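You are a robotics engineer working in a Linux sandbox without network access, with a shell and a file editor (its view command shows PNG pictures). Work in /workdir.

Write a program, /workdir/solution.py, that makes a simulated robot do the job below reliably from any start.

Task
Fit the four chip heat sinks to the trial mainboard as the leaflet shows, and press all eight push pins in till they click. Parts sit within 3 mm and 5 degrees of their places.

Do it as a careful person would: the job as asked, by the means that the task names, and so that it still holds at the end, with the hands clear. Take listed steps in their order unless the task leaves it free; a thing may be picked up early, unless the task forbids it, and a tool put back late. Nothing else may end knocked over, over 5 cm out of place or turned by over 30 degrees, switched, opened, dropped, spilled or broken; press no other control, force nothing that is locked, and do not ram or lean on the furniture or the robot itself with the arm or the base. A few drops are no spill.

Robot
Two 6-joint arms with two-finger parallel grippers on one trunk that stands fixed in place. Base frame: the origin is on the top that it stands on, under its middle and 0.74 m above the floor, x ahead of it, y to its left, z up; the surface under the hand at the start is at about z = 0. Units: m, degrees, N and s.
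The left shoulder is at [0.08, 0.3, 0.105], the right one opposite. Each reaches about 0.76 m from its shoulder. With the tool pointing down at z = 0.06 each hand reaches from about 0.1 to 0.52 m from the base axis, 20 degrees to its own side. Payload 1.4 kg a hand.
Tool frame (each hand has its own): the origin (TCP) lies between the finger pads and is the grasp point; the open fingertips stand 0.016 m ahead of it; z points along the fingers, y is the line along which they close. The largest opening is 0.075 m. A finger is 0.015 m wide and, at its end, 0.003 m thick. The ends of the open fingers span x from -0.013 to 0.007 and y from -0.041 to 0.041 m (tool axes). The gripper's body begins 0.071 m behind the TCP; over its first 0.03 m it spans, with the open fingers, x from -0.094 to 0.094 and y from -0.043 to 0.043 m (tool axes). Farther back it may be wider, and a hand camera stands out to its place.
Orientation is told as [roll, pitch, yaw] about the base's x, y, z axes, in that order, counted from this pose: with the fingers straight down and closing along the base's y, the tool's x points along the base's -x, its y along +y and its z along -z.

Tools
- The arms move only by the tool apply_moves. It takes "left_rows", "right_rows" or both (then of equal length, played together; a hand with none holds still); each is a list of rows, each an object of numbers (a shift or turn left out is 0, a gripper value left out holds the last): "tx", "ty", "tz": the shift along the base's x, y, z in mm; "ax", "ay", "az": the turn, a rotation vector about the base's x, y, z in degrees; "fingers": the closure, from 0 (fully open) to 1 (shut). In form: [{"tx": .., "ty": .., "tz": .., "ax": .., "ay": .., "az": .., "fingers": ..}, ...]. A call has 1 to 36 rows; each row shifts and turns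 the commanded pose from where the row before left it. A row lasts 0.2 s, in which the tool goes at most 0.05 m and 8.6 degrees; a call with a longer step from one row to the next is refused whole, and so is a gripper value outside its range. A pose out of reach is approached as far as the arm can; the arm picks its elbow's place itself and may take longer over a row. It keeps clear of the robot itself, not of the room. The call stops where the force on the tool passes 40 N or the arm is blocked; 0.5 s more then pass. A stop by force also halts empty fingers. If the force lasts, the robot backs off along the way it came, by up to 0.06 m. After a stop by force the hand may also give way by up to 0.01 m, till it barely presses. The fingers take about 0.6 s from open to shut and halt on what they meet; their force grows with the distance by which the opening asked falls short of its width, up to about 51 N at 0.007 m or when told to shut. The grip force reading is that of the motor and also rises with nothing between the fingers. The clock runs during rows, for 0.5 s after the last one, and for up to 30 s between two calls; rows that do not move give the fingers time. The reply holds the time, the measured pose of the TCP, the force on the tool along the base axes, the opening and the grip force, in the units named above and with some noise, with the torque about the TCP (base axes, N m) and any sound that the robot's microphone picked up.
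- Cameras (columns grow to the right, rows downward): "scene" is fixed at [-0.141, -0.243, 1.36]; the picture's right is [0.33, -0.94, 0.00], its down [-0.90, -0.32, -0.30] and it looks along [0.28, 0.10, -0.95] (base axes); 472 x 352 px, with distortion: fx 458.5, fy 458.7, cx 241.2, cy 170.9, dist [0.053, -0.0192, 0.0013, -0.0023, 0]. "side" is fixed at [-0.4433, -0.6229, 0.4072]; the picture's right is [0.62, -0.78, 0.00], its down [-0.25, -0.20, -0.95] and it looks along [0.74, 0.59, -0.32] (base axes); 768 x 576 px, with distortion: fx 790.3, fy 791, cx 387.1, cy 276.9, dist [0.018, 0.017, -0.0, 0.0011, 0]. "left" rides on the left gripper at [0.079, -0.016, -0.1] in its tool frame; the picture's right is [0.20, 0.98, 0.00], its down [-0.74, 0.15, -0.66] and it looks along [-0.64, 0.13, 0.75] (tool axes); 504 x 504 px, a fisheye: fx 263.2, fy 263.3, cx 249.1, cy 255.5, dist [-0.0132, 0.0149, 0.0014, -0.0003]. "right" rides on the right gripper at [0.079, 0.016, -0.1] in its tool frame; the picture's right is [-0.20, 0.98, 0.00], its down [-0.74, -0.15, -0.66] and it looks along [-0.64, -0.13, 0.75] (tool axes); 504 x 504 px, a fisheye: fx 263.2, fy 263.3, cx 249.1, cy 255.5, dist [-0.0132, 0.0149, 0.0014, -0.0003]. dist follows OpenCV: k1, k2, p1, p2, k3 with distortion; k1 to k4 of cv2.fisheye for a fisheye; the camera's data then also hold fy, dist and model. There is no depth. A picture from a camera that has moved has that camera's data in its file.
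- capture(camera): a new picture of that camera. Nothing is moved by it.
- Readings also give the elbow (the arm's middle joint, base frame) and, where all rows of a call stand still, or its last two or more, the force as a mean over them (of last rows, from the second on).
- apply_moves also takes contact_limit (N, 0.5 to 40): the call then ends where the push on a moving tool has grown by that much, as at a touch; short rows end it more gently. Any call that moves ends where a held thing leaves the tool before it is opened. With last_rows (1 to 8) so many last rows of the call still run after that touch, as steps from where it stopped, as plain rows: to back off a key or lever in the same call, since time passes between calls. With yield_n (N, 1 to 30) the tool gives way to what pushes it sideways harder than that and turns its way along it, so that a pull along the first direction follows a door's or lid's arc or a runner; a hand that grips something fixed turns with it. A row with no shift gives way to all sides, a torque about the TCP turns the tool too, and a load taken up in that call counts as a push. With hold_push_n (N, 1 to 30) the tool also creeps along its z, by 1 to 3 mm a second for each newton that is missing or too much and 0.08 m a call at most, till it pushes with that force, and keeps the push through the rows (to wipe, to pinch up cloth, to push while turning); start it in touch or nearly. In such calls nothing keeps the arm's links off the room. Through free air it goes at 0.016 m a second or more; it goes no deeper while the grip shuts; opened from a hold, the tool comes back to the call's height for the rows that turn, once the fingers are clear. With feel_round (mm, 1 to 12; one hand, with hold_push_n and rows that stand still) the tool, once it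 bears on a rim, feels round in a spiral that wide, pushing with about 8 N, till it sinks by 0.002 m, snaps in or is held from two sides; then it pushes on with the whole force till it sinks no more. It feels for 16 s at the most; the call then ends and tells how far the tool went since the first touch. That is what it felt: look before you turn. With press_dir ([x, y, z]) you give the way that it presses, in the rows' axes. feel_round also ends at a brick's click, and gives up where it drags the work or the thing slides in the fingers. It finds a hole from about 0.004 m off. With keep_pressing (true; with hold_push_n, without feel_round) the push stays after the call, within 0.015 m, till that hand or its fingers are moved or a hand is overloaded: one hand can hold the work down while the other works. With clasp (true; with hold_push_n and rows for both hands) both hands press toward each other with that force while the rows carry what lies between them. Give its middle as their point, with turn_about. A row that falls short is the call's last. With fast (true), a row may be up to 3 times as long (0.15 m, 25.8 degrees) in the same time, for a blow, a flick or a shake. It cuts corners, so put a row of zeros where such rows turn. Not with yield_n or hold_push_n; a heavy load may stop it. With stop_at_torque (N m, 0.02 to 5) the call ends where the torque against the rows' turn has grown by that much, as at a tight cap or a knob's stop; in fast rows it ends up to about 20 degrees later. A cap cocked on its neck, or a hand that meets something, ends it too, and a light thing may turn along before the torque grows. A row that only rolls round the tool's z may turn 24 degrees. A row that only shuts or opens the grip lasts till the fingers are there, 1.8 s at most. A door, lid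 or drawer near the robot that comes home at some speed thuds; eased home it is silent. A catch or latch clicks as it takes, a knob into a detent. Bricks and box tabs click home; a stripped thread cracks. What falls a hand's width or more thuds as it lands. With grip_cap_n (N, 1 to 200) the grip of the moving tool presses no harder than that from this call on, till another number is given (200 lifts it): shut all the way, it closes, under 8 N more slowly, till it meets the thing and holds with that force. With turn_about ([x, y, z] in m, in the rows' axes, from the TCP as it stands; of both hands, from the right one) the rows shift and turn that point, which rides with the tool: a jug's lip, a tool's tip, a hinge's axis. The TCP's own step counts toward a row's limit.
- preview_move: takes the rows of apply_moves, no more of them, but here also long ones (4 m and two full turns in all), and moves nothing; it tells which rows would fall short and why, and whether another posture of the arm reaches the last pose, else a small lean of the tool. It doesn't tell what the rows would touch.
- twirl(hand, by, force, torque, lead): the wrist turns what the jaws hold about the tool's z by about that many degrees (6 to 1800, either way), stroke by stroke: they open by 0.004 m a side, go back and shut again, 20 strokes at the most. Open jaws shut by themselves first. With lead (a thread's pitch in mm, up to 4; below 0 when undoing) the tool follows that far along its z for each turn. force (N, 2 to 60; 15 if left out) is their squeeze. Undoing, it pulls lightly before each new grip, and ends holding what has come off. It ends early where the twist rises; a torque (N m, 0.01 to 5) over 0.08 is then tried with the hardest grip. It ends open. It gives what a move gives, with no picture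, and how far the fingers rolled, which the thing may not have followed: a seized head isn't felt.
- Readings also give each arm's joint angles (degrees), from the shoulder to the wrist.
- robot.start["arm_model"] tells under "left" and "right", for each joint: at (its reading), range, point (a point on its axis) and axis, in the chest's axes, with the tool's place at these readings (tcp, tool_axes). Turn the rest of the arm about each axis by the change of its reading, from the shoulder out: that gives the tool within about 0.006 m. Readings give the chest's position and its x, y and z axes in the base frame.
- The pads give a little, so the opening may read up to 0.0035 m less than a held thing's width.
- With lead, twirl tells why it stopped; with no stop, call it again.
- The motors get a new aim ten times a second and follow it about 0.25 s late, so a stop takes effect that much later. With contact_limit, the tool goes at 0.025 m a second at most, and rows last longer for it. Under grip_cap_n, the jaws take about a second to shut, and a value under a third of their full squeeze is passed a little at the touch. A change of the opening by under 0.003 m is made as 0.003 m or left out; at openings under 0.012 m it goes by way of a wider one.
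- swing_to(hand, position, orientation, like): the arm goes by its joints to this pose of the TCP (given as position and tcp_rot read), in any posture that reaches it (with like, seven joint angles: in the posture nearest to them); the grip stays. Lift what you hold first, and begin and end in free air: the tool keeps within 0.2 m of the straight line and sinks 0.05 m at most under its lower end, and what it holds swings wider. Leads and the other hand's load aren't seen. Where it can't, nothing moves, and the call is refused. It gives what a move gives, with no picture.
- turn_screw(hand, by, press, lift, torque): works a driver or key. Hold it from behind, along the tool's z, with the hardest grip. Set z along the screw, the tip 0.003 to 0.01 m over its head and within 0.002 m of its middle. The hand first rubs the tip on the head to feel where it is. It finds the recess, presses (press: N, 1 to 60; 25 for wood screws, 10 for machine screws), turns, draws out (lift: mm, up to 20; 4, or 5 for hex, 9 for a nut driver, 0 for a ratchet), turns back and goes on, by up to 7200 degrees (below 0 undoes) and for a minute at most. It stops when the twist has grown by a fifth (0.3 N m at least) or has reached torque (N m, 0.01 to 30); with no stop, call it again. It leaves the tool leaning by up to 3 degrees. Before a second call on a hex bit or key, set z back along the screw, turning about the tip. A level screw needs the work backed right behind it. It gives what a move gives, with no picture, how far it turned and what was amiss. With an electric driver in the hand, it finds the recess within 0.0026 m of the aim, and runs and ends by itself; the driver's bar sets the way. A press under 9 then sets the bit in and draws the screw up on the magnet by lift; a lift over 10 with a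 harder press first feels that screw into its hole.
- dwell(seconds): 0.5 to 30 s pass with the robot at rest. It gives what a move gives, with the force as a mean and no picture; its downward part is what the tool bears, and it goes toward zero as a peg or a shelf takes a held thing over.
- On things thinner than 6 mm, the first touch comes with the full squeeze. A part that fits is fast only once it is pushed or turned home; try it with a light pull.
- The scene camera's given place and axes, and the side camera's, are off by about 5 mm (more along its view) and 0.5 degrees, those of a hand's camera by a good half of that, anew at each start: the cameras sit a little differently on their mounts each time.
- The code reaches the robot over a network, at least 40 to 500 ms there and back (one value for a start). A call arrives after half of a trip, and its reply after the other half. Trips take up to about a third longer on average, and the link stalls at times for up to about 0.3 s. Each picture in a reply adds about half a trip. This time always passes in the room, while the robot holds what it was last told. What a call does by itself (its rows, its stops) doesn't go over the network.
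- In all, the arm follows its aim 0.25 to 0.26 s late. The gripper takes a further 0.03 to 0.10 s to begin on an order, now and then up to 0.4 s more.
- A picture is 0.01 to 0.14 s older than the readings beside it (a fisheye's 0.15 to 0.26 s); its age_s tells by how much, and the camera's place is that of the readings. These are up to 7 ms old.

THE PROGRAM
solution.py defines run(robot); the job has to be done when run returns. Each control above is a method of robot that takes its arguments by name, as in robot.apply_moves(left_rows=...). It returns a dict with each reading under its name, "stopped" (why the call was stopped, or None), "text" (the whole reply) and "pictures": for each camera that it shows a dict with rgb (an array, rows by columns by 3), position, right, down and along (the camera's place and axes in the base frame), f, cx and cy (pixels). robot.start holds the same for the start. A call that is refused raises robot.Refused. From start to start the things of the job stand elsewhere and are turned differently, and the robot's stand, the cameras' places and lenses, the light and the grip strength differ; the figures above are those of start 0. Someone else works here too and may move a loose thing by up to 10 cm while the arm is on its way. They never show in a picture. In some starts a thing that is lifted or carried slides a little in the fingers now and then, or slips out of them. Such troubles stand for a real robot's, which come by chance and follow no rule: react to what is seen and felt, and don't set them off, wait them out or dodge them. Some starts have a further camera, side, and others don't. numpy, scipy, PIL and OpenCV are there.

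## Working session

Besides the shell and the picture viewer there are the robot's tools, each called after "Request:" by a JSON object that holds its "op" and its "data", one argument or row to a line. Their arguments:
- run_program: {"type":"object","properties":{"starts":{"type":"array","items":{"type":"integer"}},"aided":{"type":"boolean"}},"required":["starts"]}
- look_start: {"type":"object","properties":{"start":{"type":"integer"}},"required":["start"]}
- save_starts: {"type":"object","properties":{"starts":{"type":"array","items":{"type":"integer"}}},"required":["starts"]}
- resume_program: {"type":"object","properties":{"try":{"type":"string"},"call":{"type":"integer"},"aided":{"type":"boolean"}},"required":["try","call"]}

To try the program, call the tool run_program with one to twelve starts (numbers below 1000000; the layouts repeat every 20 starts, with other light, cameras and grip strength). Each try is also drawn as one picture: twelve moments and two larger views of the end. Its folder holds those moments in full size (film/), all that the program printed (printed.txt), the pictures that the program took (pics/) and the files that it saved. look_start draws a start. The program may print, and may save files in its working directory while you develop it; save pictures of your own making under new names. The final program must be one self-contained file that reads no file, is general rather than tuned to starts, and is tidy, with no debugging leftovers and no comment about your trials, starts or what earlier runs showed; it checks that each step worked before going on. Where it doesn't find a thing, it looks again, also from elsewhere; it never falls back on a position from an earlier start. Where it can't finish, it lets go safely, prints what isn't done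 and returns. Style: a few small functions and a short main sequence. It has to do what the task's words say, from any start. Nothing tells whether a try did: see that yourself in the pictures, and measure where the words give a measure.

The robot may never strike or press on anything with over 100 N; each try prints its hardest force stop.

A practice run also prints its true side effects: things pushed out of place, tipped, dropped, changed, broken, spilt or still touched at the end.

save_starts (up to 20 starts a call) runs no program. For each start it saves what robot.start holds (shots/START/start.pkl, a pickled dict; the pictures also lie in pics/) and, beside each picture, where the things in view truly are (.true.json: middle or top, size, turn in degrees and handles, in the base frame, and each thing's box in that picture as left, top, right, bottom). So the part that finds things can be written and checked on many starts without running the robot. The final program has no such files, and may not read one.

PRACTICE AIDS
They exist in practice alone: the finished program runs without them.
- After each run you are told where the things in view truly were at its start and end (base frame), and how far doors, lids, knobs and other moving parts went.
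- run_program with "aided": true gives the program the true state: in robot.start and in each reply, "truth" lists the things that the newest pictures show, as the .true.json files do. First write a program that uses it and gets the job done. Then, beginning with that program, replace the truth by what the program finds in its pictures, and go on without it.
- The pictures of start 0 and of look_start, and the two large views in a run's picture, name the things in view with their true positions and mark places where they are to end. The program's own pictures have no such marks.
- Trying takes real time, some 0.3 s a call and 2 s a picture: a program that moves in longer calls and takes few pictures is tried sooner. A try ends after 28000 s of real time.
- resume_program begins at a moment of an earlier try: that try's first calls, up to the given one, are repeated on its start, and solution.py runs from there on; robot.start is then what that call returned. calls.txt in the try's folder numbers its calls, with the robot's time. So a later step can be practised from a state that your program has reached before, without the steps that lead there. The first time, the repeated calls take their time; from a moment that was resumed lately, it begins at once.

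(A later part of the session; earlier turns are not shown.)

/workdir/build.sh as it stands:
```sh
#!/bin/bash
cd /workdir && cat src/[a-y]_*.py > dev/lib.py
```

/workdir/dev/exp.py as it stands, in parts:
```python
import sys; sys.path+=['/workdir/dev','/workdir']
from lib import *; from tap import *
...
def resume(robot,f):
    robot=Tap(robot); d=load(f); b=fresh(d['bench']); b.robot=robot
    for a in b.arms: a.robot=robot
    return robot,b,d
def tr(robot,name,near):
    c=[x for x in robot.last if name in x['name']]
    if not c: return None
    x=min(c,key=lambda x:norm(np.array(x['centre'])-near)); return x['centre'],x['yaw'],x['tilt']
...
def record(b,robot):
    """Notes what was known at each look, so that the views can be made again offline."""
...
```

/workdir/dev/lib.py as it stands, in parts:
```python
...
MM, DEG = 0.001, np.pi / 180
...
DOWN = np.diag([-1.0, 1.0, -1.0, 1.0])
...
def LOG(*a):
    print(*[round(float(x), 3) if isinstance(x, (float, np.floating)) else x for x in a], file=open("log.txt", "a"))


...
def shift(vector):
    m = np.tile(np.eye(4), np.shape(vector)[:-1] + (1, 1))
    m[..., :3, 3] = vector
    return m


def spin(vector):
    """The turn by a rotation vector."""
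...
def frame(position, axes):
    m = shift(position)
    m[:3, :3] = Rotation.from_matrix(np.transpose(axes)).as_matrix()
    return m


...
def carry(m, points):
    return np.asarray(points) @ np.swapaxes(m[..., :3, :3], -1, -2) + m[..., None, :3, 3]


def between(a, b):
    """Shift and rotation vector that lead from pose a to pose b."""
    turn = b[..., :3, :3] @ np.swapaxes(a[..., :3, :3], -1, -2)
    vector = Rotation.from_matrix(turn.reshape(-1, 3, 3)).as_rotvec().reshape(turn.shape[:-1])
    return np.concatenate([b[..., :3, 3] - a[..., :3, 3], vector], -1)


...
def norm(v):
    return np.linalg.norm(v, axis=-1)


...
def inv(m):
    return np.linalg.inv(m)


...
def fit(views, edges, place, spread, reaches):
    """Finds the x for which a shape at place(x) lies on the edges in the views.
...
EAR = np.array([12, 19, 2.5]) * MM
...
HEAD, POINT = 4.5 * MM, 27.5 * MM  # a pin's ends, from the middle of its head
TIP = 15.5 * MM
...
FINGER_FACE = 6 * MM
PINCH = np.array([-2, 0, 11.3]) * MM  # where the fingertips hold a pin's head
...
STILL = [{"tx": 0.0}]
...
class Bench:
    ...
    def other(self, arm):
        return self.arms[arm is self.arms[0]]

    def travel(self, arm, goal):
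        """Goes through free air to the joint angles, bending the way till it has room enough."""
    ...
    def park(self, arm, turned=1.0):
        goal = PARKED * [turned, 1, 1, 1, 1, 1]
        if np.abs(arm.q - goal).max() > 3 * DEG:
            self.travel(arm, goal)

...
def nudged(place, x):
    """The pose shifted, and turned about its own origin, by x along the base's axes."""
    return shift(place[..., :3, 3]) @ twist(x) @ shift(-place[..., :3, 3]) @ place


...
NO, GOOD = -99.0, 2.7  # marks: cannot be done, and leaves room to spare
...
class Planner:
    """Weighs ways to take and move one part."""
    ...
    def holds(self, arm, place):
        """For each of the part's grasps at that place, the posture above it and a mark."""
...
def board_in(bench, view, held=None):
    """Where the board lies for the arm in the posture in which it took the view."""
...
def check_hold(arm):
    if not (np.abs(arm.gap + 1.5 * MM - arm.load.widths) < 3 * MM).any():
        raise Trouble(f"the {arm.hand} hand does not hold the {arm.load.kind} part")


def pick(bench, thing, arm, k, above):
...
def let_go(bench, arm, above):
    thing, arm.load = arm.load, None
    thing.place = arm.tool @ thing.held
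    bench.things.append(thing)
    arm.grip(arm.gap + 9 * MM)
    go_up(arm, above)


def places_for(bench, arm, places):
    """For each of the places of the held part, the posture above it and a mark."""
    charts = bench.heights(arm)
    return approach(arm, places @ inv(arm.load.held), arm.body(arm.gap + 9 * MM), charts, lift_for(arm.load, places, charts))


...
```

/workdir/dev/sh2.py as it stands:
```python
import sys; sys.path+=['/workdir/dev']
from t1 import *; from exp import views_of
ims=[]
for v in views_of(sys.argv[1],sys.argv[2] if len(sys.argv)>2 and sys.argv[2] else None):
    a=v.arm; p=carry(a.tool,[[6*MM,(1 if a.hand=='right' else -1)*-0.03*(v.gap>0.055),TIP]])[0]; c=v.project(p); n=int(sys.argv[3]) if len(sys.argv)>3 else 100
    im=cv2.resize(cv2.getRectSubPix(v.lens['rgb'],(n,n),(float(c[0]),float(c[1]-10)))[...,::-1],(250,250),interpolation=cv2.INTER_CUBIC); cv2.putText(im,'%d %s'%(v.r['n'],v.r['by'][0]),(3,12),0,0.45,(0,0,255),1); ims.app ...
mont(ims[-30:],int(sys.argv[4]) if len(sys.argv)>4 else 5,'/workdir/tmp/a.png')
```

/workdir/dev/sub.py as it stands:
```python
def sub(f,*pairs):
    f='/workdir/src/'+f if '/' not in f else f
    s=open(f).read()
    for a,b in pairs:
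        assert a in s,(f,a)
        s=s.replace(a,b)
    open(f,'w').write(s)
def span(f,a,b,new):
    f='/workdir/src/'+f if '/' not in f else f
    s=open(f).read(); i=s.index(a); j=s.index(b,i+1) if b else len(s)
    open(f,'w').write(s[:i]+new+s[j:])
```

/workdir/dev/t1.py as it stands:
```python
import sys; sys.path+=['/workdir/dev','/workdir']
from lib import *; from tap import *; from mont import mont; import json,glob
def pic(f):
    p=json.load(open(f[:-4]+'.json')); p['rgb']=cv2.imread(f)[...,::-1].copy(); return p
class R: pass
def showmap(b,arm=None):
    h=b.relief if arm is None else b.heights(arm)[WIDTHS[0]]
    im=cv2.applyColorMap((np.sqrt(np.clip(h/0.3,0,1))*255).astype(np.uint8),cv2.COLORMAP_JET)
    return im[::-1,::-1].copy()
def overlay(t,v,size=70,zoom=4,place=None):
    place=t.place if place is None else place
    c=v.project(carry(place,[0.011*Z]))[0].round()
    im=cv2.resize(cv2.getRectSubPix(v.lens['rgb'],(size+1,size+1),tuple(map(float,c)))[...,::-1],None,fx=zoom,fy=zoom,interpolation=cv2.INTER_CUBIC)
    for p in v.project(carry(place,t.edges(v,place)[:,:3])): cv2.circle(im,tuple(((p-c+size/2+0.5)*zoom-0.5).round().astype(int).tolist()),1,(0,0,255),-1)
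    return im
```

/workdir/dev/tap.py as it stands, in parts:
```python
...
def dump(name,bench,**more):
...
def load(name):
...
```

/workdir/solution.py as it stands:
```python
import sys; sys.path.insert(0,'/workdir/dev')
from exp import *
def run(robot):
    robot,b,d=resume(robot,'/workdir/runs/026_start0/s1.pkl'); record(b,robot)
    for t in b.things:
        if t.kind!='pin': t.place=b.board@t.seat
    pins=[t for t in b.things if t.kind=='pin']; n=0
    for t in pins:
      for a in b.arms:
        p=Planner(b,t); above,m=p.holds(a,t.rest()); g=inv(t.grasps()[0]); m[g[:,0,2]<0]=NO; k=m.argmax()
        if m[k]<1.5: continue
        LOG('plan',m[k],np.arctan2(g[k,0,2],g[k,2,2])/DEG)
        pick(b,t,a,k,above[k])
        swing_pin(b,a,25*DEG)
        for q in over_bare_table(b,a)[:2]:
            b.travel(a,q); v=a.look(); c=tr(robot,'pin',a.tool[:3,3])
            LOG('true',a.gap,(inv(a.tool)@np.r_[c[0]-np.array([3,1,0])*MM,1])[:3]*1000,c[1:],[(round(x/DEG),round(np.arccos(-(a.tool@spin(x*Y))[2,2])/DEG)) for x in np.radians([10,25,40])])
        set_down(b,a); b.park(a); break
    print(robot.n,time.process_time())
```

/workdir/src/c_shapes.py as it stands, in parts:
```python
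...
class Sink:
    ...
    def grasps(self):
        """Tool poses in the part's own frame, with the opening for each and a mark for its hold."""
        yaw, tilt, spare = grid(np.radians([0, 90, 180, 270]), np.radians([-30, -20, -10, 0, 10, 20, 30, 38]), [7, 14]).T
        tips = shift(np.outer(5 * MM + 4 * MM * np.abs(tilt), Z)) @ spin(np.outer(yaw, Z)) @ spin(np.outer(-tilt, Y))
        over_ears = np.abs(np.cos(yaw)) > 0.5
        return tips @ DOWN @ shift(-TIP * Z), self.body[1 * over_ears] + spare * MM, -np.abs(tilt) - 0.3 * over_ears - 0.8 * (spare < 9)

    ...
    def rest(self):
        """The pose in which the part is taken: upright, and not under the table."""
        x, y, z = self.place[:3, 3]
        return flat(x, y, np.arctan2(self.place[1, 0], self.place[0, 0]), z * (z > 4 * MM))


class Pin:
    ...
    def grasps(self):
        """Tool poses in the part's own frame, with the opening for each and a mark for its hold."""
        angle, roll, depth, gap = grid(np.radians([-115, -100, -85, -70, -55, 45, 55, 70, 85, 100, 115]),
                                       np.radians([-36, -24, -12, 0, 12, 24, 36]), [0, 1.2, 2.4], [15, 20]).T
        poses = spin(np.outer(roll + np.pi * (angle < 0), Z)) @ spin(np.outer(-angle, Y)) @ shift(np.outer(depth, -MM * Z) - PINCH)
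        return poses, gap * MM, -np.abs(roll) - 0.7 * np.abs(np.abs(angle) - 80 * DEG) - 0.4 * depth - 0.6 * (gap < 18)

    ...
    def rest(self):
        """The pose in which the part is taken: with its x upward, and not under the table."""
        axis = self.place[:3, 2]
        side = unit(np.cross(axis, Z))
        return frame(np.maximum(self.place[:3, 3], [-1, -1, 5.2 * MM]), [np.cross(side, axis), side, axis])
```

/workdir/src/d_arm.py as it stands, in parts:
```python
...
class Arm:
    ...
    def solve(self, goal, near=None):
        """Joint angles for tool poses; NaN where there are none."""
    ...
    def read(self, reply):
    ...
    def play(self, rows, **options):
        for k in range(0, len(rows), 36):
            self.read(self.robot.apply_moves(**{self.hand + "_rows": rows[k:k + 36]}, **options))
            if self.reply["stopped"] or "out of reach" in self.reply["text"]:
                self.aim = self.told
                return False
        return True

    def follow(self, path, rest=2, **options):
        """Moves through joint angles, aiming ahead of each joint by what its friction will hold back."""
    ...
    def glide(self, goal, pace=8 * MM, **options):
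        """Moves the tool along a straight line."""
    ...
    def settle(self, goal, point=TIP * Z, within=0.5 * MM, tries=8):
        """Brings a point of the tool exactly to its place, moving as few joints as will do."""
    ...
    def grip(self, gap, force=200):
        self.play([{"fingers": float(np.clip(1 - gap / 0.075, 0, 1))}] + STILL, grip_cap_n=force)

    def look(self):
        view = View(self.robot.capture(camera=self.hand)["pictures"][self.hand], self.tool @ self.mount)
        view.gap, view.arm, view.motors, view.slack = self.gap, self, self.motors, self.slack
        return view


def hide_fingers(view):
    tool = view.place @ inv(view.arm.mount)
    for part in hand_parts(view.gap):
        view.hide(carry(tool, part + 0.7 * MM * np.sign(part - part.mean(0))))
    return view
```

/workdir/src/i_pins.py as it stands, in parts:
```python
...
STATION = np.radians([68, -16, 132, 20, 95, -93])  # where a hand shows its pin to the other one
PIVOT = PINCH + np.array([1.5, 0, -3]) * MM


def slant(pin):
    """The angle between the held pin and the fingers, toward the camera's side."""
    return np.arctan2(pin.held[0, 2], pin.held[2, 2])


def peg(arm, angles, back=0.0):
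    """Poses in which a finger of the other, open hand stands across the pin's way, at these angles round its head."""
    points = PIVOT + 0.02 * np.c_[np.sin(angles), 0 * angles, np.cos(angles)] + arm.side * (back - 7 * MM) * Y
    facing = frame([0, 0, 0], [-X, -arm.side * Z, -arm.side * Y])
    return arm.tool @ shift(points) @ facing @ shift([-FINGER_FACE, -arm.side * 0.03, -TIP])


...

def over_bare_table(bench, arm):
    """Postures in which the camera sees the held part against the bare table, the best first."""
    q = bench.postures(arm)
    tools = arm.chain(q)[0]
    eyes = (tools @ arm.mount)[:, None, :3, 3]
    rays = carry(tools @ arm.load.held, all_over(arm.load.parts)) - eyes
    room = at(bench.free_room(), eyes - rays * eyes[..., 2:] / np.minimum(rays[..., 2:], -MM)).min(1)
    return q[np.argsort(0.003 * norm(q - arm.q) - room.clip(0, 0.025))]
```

View /workdir/tmp/a.png

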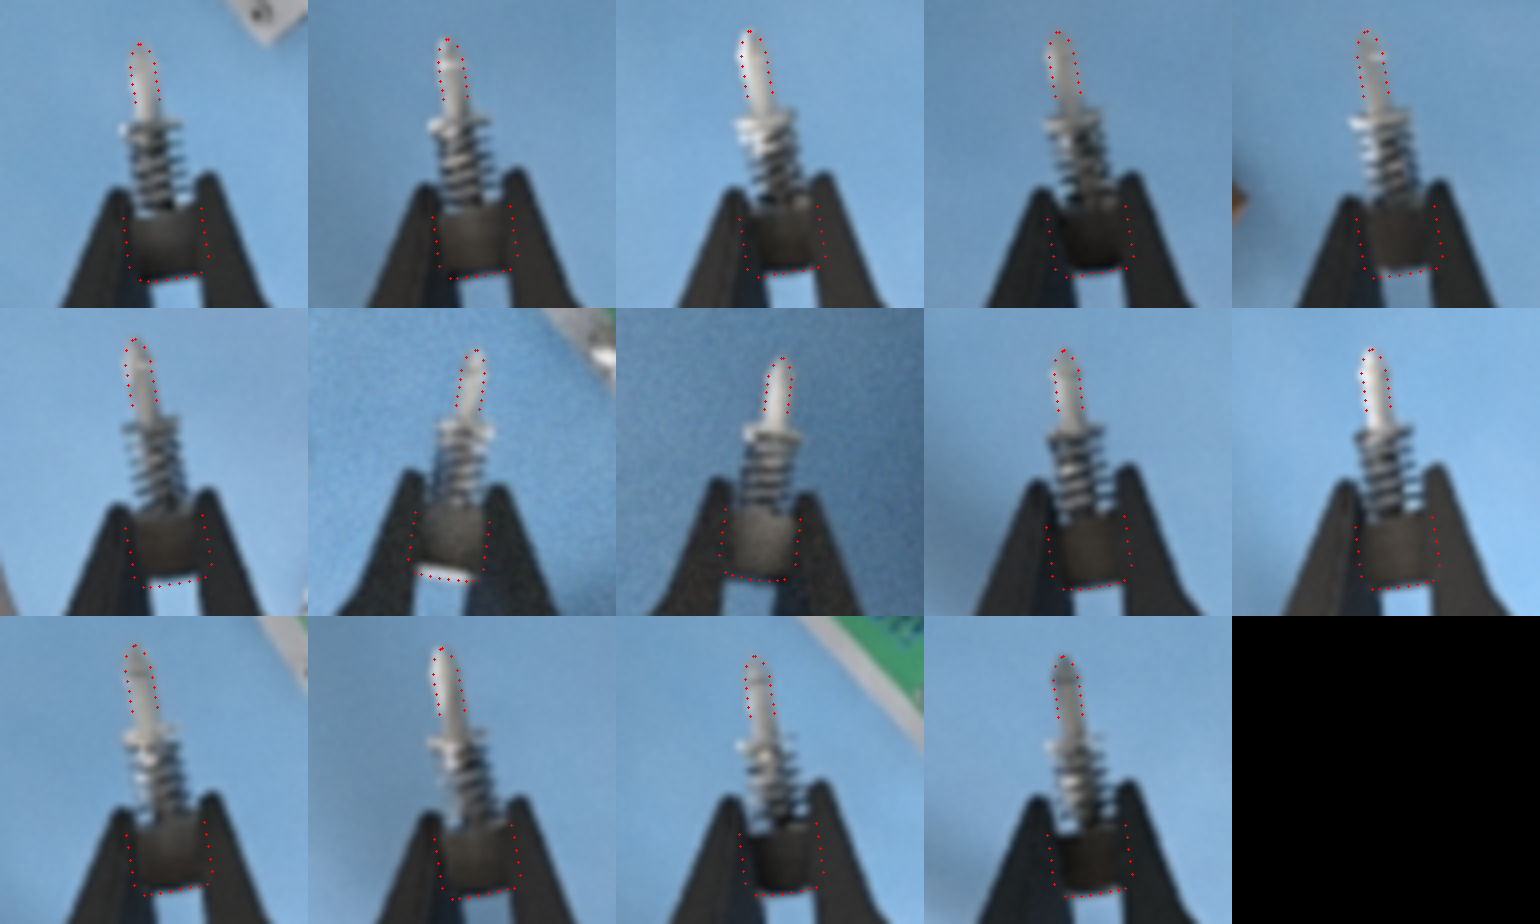

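```bash
cd /workdir && cat > tmp/e.py <<'E'
import sys; sys.path.insert(0,'dev')
from sub import *
span('i_pins.py','def peg(','def over_bare_table','''def peg(arm, angle, back=0.0):
    """Where the corner of the other hand's finger stands across the pin's way, at that angle round the pin's head."""
    point = PIVOT + 0.02 * np.array([np.sin(angle), 0, np.cos(angle)]) + arm.side * (back - 7 * MM) * Y
    return arm.tool @ frame(point, [-X, -arm.side * Z, -arm.side * Y])


def swing_pin(bench, arm, goal):
    """Holds the pin lightly by its head while the other hand pushes it round; both hands give way as it does."""
    helper, pin = bench.other(arm), arm.load
    start, corner, yielded = slant(pin), shift([FINGER_FACE, arm.side * 0.03, TIP]), np.zeros(3)
    bench.travel(arm, STATION)
    check_hold(arm)
    helper.grip(0.06)
    bench.travel(helper, helper.solve(peg(arm, start + 40 * DEG, 0.08) @ inv(corner)))
    helper.glide(peg(arm, start + 40 * DEG) @ inv(corner))
    arm.grip(0, 2)
    for angle in np.r_[np.linspace(start, goal, 5), goal, goal]:
        helper.follow([helper.solve(shift(yielded) @ peg(arm, angle) @ inv(corner), helper.q)], contact_limit=30)
        arm.read(helper.reply)
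        yielded += 0.7 * (peg(arm, angle) - helper.tool @ corner)[:3, 3]
        lag = (inv(arm.tool) @ helper.tool @ corner)[:3, 3] - PIVOT
        LOG("  swing", angle / DEG, np.arctan2(lag[0], lag[2]) / DEG, lag / MM, yielded / MM)
    helper.look()
    helper.glide(peg(arm, goal + 35 * DEG) @ inv(corner))
    arm.grip(0)
    helper.glide(peg(arm, goal + 35 * DEG, 0.03) @ inv(corner))
    helper.look()
    helper.glide(peg(arm, goal + 35 * DEG, 0.08) @ inv(corner))
    bench.park(helper)
    pin.held = shift(PIVOT) @ spin(goal * Y)


''')
sub('i_pins.py',("PIVOT = PINCH + np.array([1.5, 0, -3]) * MM","PIVOT = PINCH + np.array([2.5, 0, -3.5]) * MM"))
E
python tmp/e.py; ./build.sh; sed -i 's/swing_pin(b,a,25\*DEG)/swing_pin(b,a,20*DEG)/' solution.py; sed -i 's/\*-0.03\*(v.gap/*0.03*(v.gap/' dev/sh2.py
```

```text
(no output)
```

Request:
{"op": "resume_program", "data": {
  "try": "026_start0",
  "call": 206,
  "aided": true
}}

```text
start 0: the program ran to its end; ended at 1090 s after 319 calls; force stops 0; side effects: none; picture: runs/030_start0/film.png
truly, at the start (base frame, m): chip heat sink middle [0.396, 0.153, 0.013], turned 8.0 degrees; chip heat sink middle [0.203, 0.183, 0.009], turned -162.0 degrees; chip heat sink middle [0.372, 0.257, 0.012], turned -73.0 degrees; chip heat sink middle [0.184, 0.016, 0.008], turned 129.0 degrees; push pin middle [0.3, -0.411, 0.004], turned 80.0 degrees; push pin middle [0.268, -0.121, 0.011], turned -170.0 degrees; push pin middle [0.173, -0.417, 0.004], turned 114.0 degrees; push pin middle [0.219, -0.079, 0.004], turned -164.0 degrees; push pin middle [0.452, -0.029, 0.011], turned -84.0 degrees; push pin middle [0.479, -0.202, 0.004], turned -40.0 degrees; push pin middle [0.272, -0.221, 0.004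], turned -63.0 degrees; push pin middle [0.157, -0.091, 0.004], turned -47.0 degrees; carton middle [0.48, 0.475, 0.045], turned 0.0 degrees; carton middle [0.48, -0.555, 0.045], turned 0.0 degrees; trial mainboard leaflet middle [0.607, 0.068, 0.133], turned -95.0 degrees; carton middle [0.48, 0.705, 0.045], turned 0.0 degrees
truly, at the end (base frame, m): chip heat sink middle [0.4, 0.008, 0.026], turned -90.0 degrees; chip heat sink middle [0.402, -0.114, 0.025], turned -90.0 degrees; chip heat sink middle [0.318, 0.014, 0.025], turned -90.0 degrees; chip heat sink middle [0.32, -0.104, 0.021], turned 90.0 degrees; push pin middle [0.216, 0.066, 0.004], turned -121.0 degrees; push pin middle [0.163, -0.133, 0.004], turned 72.0 degrees; push pin middle [0.099, -0.137, 0.004], turned 65.0 degrees; push pin middle [0.094, 0.105, 0.004], turned 139.0 degrees; push pin middle [0.091, -0.029, 0.004], turned -115.0 degrees; push pin middle [0.097, 0.036, 0.004], turned 65.0 degrees; push pin middle [0.213, -0.076, 0.004], turned -145.0 degrees; carton middle [0.48, -0.555, 0.045], turned 0.0 degrees; carton middle [0.48, 0.475, 0.045], turned 0.0 degrees; carton middle [0.48, 0.705, 0.045], turned 0.0 degrees; fin pack middle [0.285, 0.925, 0.01], turned -90.0 degrees
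319 19.46601331
```

```bash
cd /workdir && grep -v "^down\|^set\|^pick\|^plan" runs/030_start0/log.txt | awk '/swing/{n++; if(n>7 && n%7!=0) next} {print}'; grep -v "None \[.*\[\]$" runs/030_start0/tap.txt | grep -v capture | cut -c1-300 | head -5; python dev/sh2.py runs/030_start0 "" 110
```

```text
held 0.009 [-1.11  0.   11.38]
  swing 84.868 88.592 [19.76  8.7   0.49] [0.66 1.34 0.18]
  swing 68.651 72.078 [20.19  7.5   6.53] [-0.08  2.32 -0.08]
  swing 52.434 60.67 [18.42  7.14 10.35] [-1.26  3.87 -1.14]
  swing 36.217 41.201 [13.94  6.29 15.93] [-2.68  4.19 -1.75]
  swing 20.0 28.77 [10.06  5.97 18.33] [-4.78  4.74 -2.73]
  swing 20.0 14.291 [ 5.18  5.83 20.34] [-4.24  3.07 -2.41]
  swing 20.0 13.551 [ 4.95  6.39 20.53] [-3.51  1.53 -1.7 ]
true 0.008 [ 3.43 -0.09 19.7 ] (-53.0, 50) [(10, 47), (25, 54), (40, 64)]
true 0.008 [ 3.81 -0.28 19.52] (-94.0, 30) [(10, 30), (25, 32), (40, 40)]
held 0.008 [-2.3   0.   12.76]
  swing 20.0 12.078 [ 4.38  7.15 20.47] [-6.59  0.07  0.22]
true 0.009 [ 1.26  0.05 22.66] (-108.0, 56) [(10, 41), (25, 49), (40, 60)]
true 0.009 [ 0.85  0.06 23.48] (-119.0, 56) [(10, 43), (25, 51), (40, 60)]
held 0.008 [-1.38  0.   14.4 ]
  swing 20.0 21.339 [ 8.03  6.27 20.56] [-7.21  1.86 -2.09]
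true 0.008 [ 4.8   0.12 22.66] (114.0, 65) [(10, 49), (25, 58), (40, 68)]
true 0.008 [ 5.23  0.52 23.26] (106.0, 49) [(10, 38), (25, 43), (40, 52)]
held 0.009 [-2.28  0.   11.62]
  swing 20.0 17.839 [ 6.6  -6.68 20.49] [-1.83 -1.84  0.15]
true 0.009 [ 1.29 -0.23 20.45] (78.0, 28) [(10, 27), (25, 27), (40, 34)]
true 0.009 [ 0.88 -0.49 20.13] (94.0, 35) [(10, 16), (25, 31), (40, 45)]
held 0.009 [-0.46  0.   11.33]
  swing 20.0 16.308 [ 5.77  6.57 19.71] [-0.74  0.51 -0.81]
true 0.008 [ 2.87  0.43 19.11] (-46.0, 46) [(10, 46), (25, 54), (40, 64)]
true 0.008 [ 2.32  0.09 19.19] (-79.0, 34) [(10, 34), (25, 36), (40, 43)]
held 0.009 [-4.93  0.   11.26]
  swing 20.0 15.095 [ 5.73  7.04 21.23] [-3.76  0.4  -0.03]
true 0.009 [ 0.58  0.85 17.16] (-72.0, 43) [(10, 36), (25, 42), (40, 51)]
true 0.009 [-0.31  0.2  17.89] (-99.0, 30) [(10, 28), (25, 29), (40, 37)]
held 0.009 [ 1.17  0.   13.08]
  swing 20.0 11.181 [ 3.9   4.98 19.73] [-3.96 -0.2   1.81]
true 0.008 [ 1.14 -0.14 25.76] (-36.0, 44) [(10, 43), (25, 53), (40, 64)]
true 0.008 [ 0.57  0.45 25.38] (-46.0, 45) [(10, 44), (25, 47), (40, 54)]
```

View /workdir/tmp/a.png

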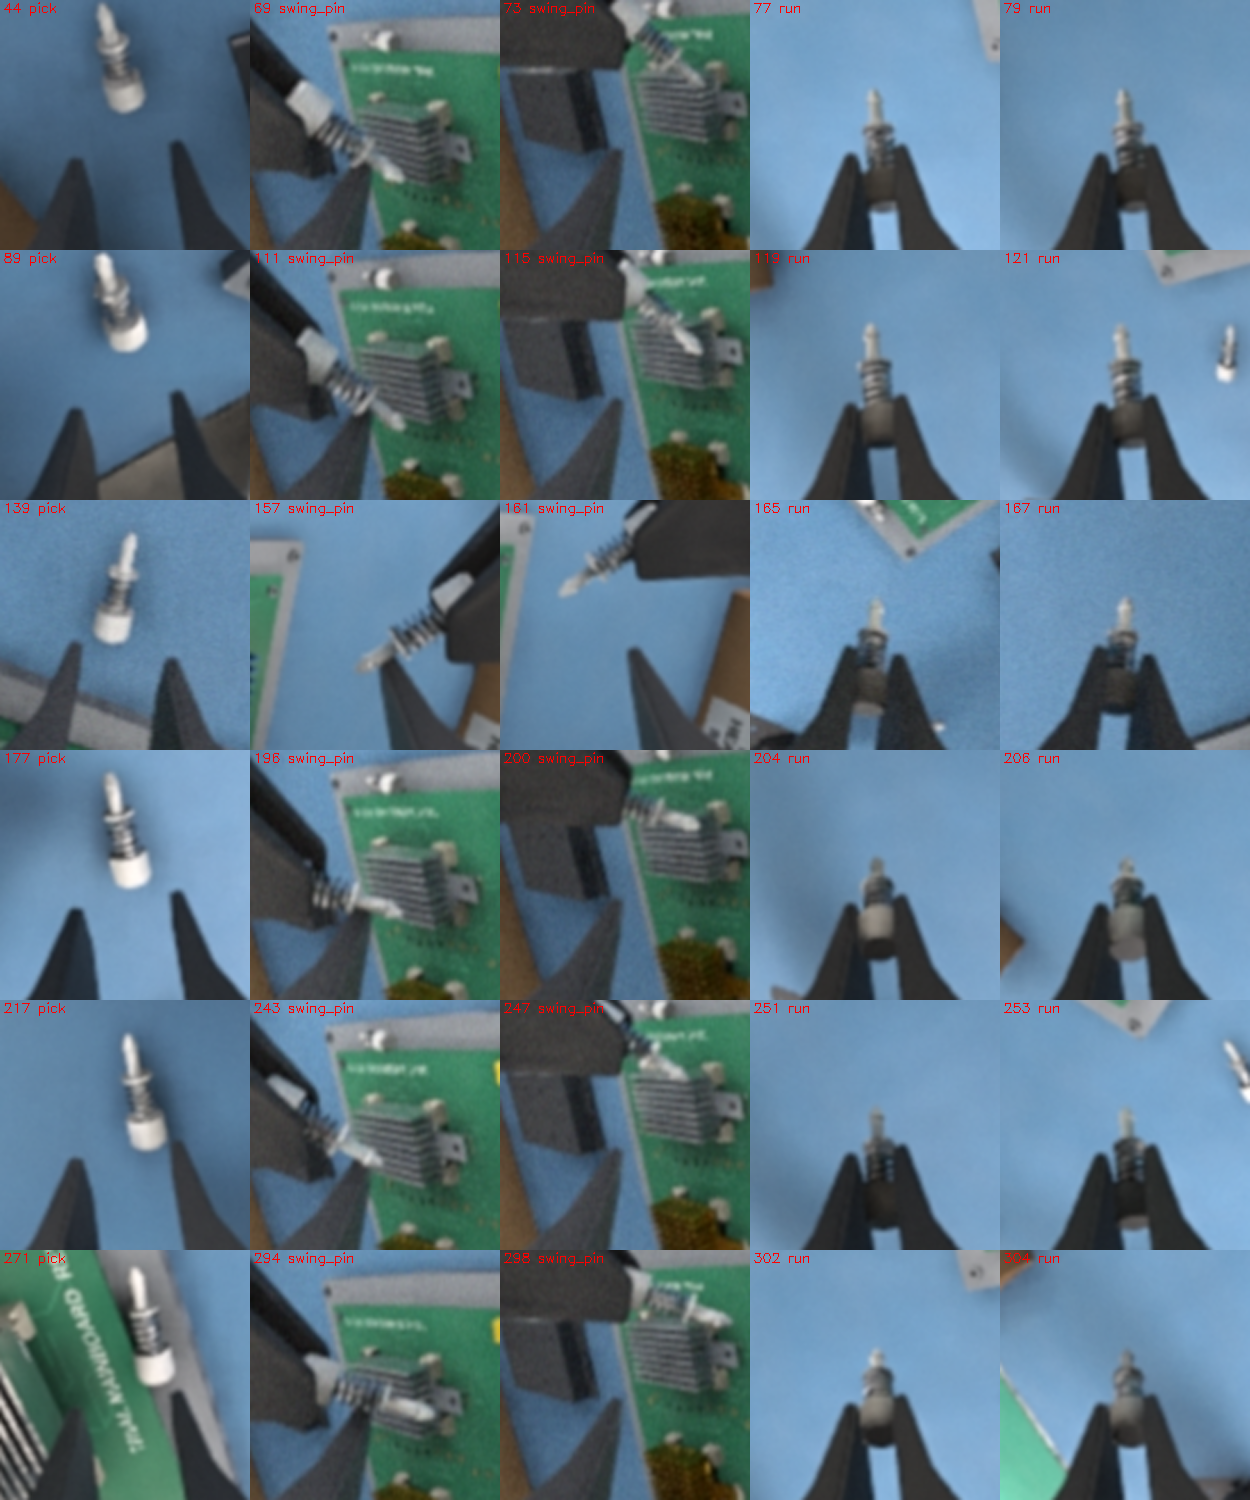

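```bash
cd /workdir && cat > tmp/e.py <<'E'
import sys; sys.path.insert(0,'dev')
from sub import *
span('i_pins.py','PIVOT =','def slant','''DRIFT = np.array([-0.5, 0, -2.5]) * MM  # how far the head creeps in the fingers as the pin swings


''')
span('i_pins.py','def peg(','def over_bare_table','''def peg(arm, angle, back=0.0):
    """Where the corner of the other hand's finger stands across the pin's way, at that angle round the pin's head."""
    point = arm.load.held[:3, 3] + 0.02 * np.array([np.sin(angle), 0, np.cos(angle)]) + arm.side * (back - 7 * MM) * Y
    return arm.tool @ frame(point, [-X, -arm.side * Z, -arm.side * Y])


def swing_pin(bench, arm, goal):
    """Holds the pin lightly by its head while the other hand pushes it round; both hands give way as it does."""
    helper, pin = bench.other(arm), arm.load
    start, corner, yielded = slant(pin), shift([FINGER_FACE, arm.side * 0.03, TIP]), np.zeros(3)
    pin.held = shift(pin.held[:3, 3] + DRIFT * (start - goal)) @ spin(goal * Y)
    bench.travel(arm, STATION)
    check_hold(arm)
    helper.grip(0.06)
    bench.travel(helper, helper.solve(peg(arm, start + 35 * DEG, 0.08) @ inv(corner)))
    helper.glide(peg(arm, start + 35 * DEG) @ inv(corner))
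    arm.grip(0, 2)
    for angle in np.r_[np.linspace(start, goal, 6), [goal] * 4]:
        helper.follow([helper.solve(shift(yielded) @ peg(arm, angle) @ inv(corner), helper.q)], contact_limit=30)
        arm.read(helper.reply)
        x, _, z = (inv(arm.tool @ pin.held) @ helper.tool @ corner)[:3, 3]
        if x < 1.5 * MM:
            break
        yielded += 0.5 * (peg(arm, angle) - helper.tool @ corner)[:3, 3]
    LOG("  swing", start / DEG, x / MM, z / MM, yielded / MM)
    helper.glide(peg(arm, goal + 35 * DEG) @ inv(corner))
    arm.grip(0)
    helper.glide(peg(arm, goal + 35 * DEG, 0.08) @ inv(corner))
    bench.park(helper)


''')
E
python tmp/e.py; cat >> src/i_pins.py <<'E'


def measure_pin(bench, arm):
    """Finds how the pin sits in the fingers."""
    pin, spread = arm.load, np.r_[2 * MM, 0.2 * MM, 2 * MM, 0.5 * DEG, 15 * DEG, 0.5 * DEG]
    bench.travel(arm, over_bare_table(bench, arm)[0])
    check_hold(arm)
    view, tool, fits = hide_fingers(arm.look()), arm.tool, []
    for angle in np.radians([0, 15, 30, 50, 80]):
        start = shift(pin.held[:3, 3]) @ spin(angle * Y)
        x, share, _ = fit([view], pin.held_edges, lambda x: tool @ nudged(start, x), spread, (8, 5, 3, 2))
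        fits.append((share - 0.02 * norm(x / spread) ** 2, nudged(start, x)))
    before = pin.held
    merit, pin.held = max(fits, key=lambda pair: pair[0])
    LOG("pin", merit, slant(pin) / DEG, pin.held[:3, 3] / MM, before[:3, 3] / MM)
E
./build.sh
cat >> dev/exp.py <<'E'
def true_alpha(robot,a):
    c=tr(robot,'pin',a.tool[:3,3]); al=np.radians(np.arange(-10,100,0.5)); e=abs(np.arccos(-(a.tool@spin(np.outer(al,Y)))[:,2,2])/DEG-c[2])
    return [round(x/DEG) for k,x in enumerate(al[1:-1],1) if e[k]<min(e[k-1],e[k+1])]
def words(r): return [l for l in r['text'].split('\n') if l and not any(l.startswith(a) for a in ('left_','right_','chest','clock')) and 'joints allow' not in l]
E
cat > solution.py <<'E'
import sys; sys.path.insert(0,'/workdir/dev')
from exp import *
def run(robot):
    robot,b,d=resume(robot,'/workdir/runs/026_start0/s1.pkl'); record(b,robot); U=np.repeat([MM,DEG],3)
    S={t.kind:t for t in b.things}
    for t in b.things:
        if t.kind!='pin': t.place=b.board@t.seat
    pins=[t for t in b.things if t.kind=='pin']
    for i,a,kind,h,off in ((0,1,'silver',0,[0,0,0]),(3,0,'blue',0,[2.5,0,0]),(4,1,'silver',1,[0,2.5,0]),(6,1,'blue',1,[-2.5,0,0])):
        t=pins[i]; a=b.arms[a]
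        p=Planner(b,t); above,m=p.holds(a,t.rest()); g=inv(t.grasps()[0]); m[g[:,0,2]<0]=NO; k=m.argmax()
        pick(b,t,a,k,above[k]); swing_pin(b,a,24*DEG); measure_pin(b,a); LOG('true',true_alpha(robot,a))
        s=S[kind]; local=s.seat@shift(s.holes[h]+EAR*Z+16*MM*Z)@spin(np.outer(np.arange(0,360,15)*DEG,Z))@DOWN
        above,m=places_for(b,a,b.board@local); k=m.argmax(); LOG('marks',m.round(1))
        b.travel(a,above[k]); a.glide(shift(0.016*Z)@b.board@local[k]@inv(t.held))
        B=board_in(b,hide_fingers(a.look()),t); goal=B@local[k]@shift(np.array(off)*MM)@inv(t.held); tip=carry(t.held,[POINT*Z])[0]
        a.settle(shift(0.014*Z)@goal,tip); LOG('lined',between(goal@shift(tip),a.tool@shift(tip))/U,tr(robot,'pin',a.tool[:3,3]))
        if i==0: dump('s1.pkl',b,goal=goal,tip=tip); LOG('call',robot.n)
        a.play(STILL*20,hold_push_n=15,feel_round=4,press_dir=[0,0,-1]); a.aim=a.told
        LOG('felt',between(goal@shift(tip),a.tool@shift(tip))/U,words(a.reply),a.reply[a.hand+'_force'],tr(robot,'pin',a.tool[:3,3]))
        a.look(); let_go(b,a,above[k]); a.look(); LOG('after',tr(robot,'pin',goal[:3,3])); b.park(a)
    print(robot.n,time.process_time())
E
```

```text
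(no output)
```

Request:
{"op": "resume_program", "data": {
  "try": "026_start0",
  "call": 206,
  "aided": true
}}

```text
start 0: the program crashed; ended at 718 s after 125 calls; force stops 1, the hardest at 44 N; side effects: pp pin7 is still touched; picture: runs/031_start0/film.png
truly, at the start (base frame, m): chip heat sink middle [0.396, 0.153, 0.013], turned 8.0 degrees; chip heat sink middle [0.203, 0.183, 0.009], turned -162.0 degrees; chip heat sink middle [0.372, 0.257, 0.012], turned -73.0 degrees; chip heat sink middle [0.184, 0.016, 0.008], turned 129.0 degrees; push pin middle [0.3, -0.411, 0.004], turned 80.0 degrees; push pin middle [0.268, -0.121, 0.011], turned -170.0 degrees; push pin middle [0.173, -0.417, 0.004], turned 114.0 degrees; push pin middle [0.219, -0.079, 0.004], turned -164.0 degrees; push pin middle [0.452, -0.029, 0.011], turned -84.0 degrees; push pin middle [0.479, -0.202, 0.004], turned -40.0 degrees; push pin middle [0.272, -0.221, 0.004], turned -63.0 degrees; push pin middle [0.157, -0.091, 0.004], turned -47.0 degrees; carton middle [0.48, 0.475, 0.045], turned 0.0 degrees; carton middle [0.48, -0.555, 0.045], turned 0.0 degrees; trial mainboard leaflet middle [0.607, 0.068, 0.133], turned -95.0 degrees; carton middle [0.48, 0.705, 0.045], turned 0.0 degrees
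truly, at the end (base frame, m): chip heat sink middle [0.4, 0.008, 0.026], turned -90.0 degrees; chip heat sink middle [0.402, -0.114, 0.025], turned -90.0 degrees; chip heat sink middle [0.318, 0.014, 0.025], turned -90.0 degrees; chip heat sink middle [0.32, -0.104, 0.021], turned 90.0 degrees; push pin middle [0.3, -0.411, 0.004], turned 80.0 degrees; push pin middle [0.268, -0.121, 0.011], turned -170.0 degrees; push pin middle [0.173, -0.417, 0.004], turned 114.0 degrees; push pin middle [0.322, 0.069, 0.015], turned 6.0 degrees; push pin middle [0.452, -0.029, 0.011], turned -84.0 degrees; push pin middle [0.479, -0.202, 0.004], turned -40.0 degrees; push pin middle [0.32, -0.062, 0.021], turned -106.0 degrees; push pin middle [0.348, -0.053, 0.075], turned 125.0 degrees; trial mainboard leaflet middle [0.607, 0.068, 0.133], turned -95.0 degrees; carton middle [0.48, 0.475, 0.045], turned 0.0 degrees; carton middle [0.48, 0.705, 0.045], turned 0.0 degrees; fin pack middle [0.285, 0.925, 0.01], turned -90.0 degrees
Traceback (most recent call last):
  File "solution.py", line 15, in run
    b.travel(a,above[k]); a.glide(shift(0.016*Z)@b.board@local[k]@inv(t.held))
    ~~~~~~~~^^^^^^^^^^^^
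  File "/workdir/dev/lib.py", line 709, in travel
    raise Trouble(f"the {arm.hand} arm was stopped on its way")
lib.Trouble: the right arm was stopped on its way
```

```bash
cd /workdir && grep -v "^down\|^set\|^pick\|^plan" runs/031_start0/log.txt; python dev/sh2.py runs/031_start0 "" 130
```

```text
held 0.009 [-2.09  0.   11.49]
  swing 84.944 0.234 21.404 [-2.47  2.49 -3.48]
pin 0.952 19.981 [-0.09 -0.11  9.48] [-2.62  0.    8.83]
true [22]
marks [ -0.7 -99.  -99.   -0.7   2.6   3.3   3.3   3.3   2.6  -0.6 -99.  -99.  -99.  -99.  -99.  -99.  -99.  -99.  -99.  -99.    3.3   2.6   1.6  -0.8]
board 0.618 [ 0.07  0.33 -0.08  0.02 -0.03  0.01]
lined [-0.38 -0.06 13.37 -0.35  0.43 -0.18] ([0.32, -0.061, 0.033], -105.0, 3)
call 39
felt [ 0.15  0.05  0.63 -0.92 -1.06 -1.44] ['the right tool went since the first touch: [-0.0007, 0.0003, -0.0058]', 'heard: snap', 'stopped in row 20 (right hand): it sank and bears again, or is held from two sides; the commanded pose is now the measured one'] [0.0, 0.1, 0.2] ([0.32, -0.061, 0.021], -106.0, 5)
after ([0.32, -0.062, 0.021], -106.0, 2)
held 0.009 [-0.59  0.   10.13]
  swing 84.792 -0.47 20.767 [ 0.8  -3.79 -2.95]
pin 0.929 16.33 [0.09 0.04 7.6 ] [-1.12  0.    7.48]
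true [19]
marks [-99.  -99.  -99.  -99.   -2.6 -99.  -99.  -99.  -99.  -99.  -99.  -99.  -99.  -99.  -99.  -99.  -99.  -99.  -99.  -99.  -99.  -99.  -99.  -99. ]
board 0.585 [-0.3  -0.29  0.59  0.15  0.2  -0.11]
lined [ 0.9  -1.31 13.57 -2.25 -1.13 -1.27] ([0.315, 0.042, 0.035], -47.0, 4)
felt [ 1.86 -4.1   8.9  -3.8  -1.83 -3.1 ] ['the left tool went since the first touch: [0.0003, 0.0003, 0.0]'] [-1.6, 1.6, 10.8] ([0.317, 0.04, 0.032], -48.0, 6)
after ([0.318, 0.057, 0.017], -5.0, 97)
held 0.009 [ 0.06  0.   10.55]
  swing 85.108 -0.048 19.291 [-5.29  3.07 17.75]
pin 0.919 88.03 [ 0.27 -0.12  4.48] [-0.48  0.    7.88]
true [85]
marks [-99. -99. -99. -99. -99. -99. -99. -99. -99. -99. -99. -99. -99. -99. -99. -99. -99. -99. -99. -99. -99. -99. -99. -99.]
```

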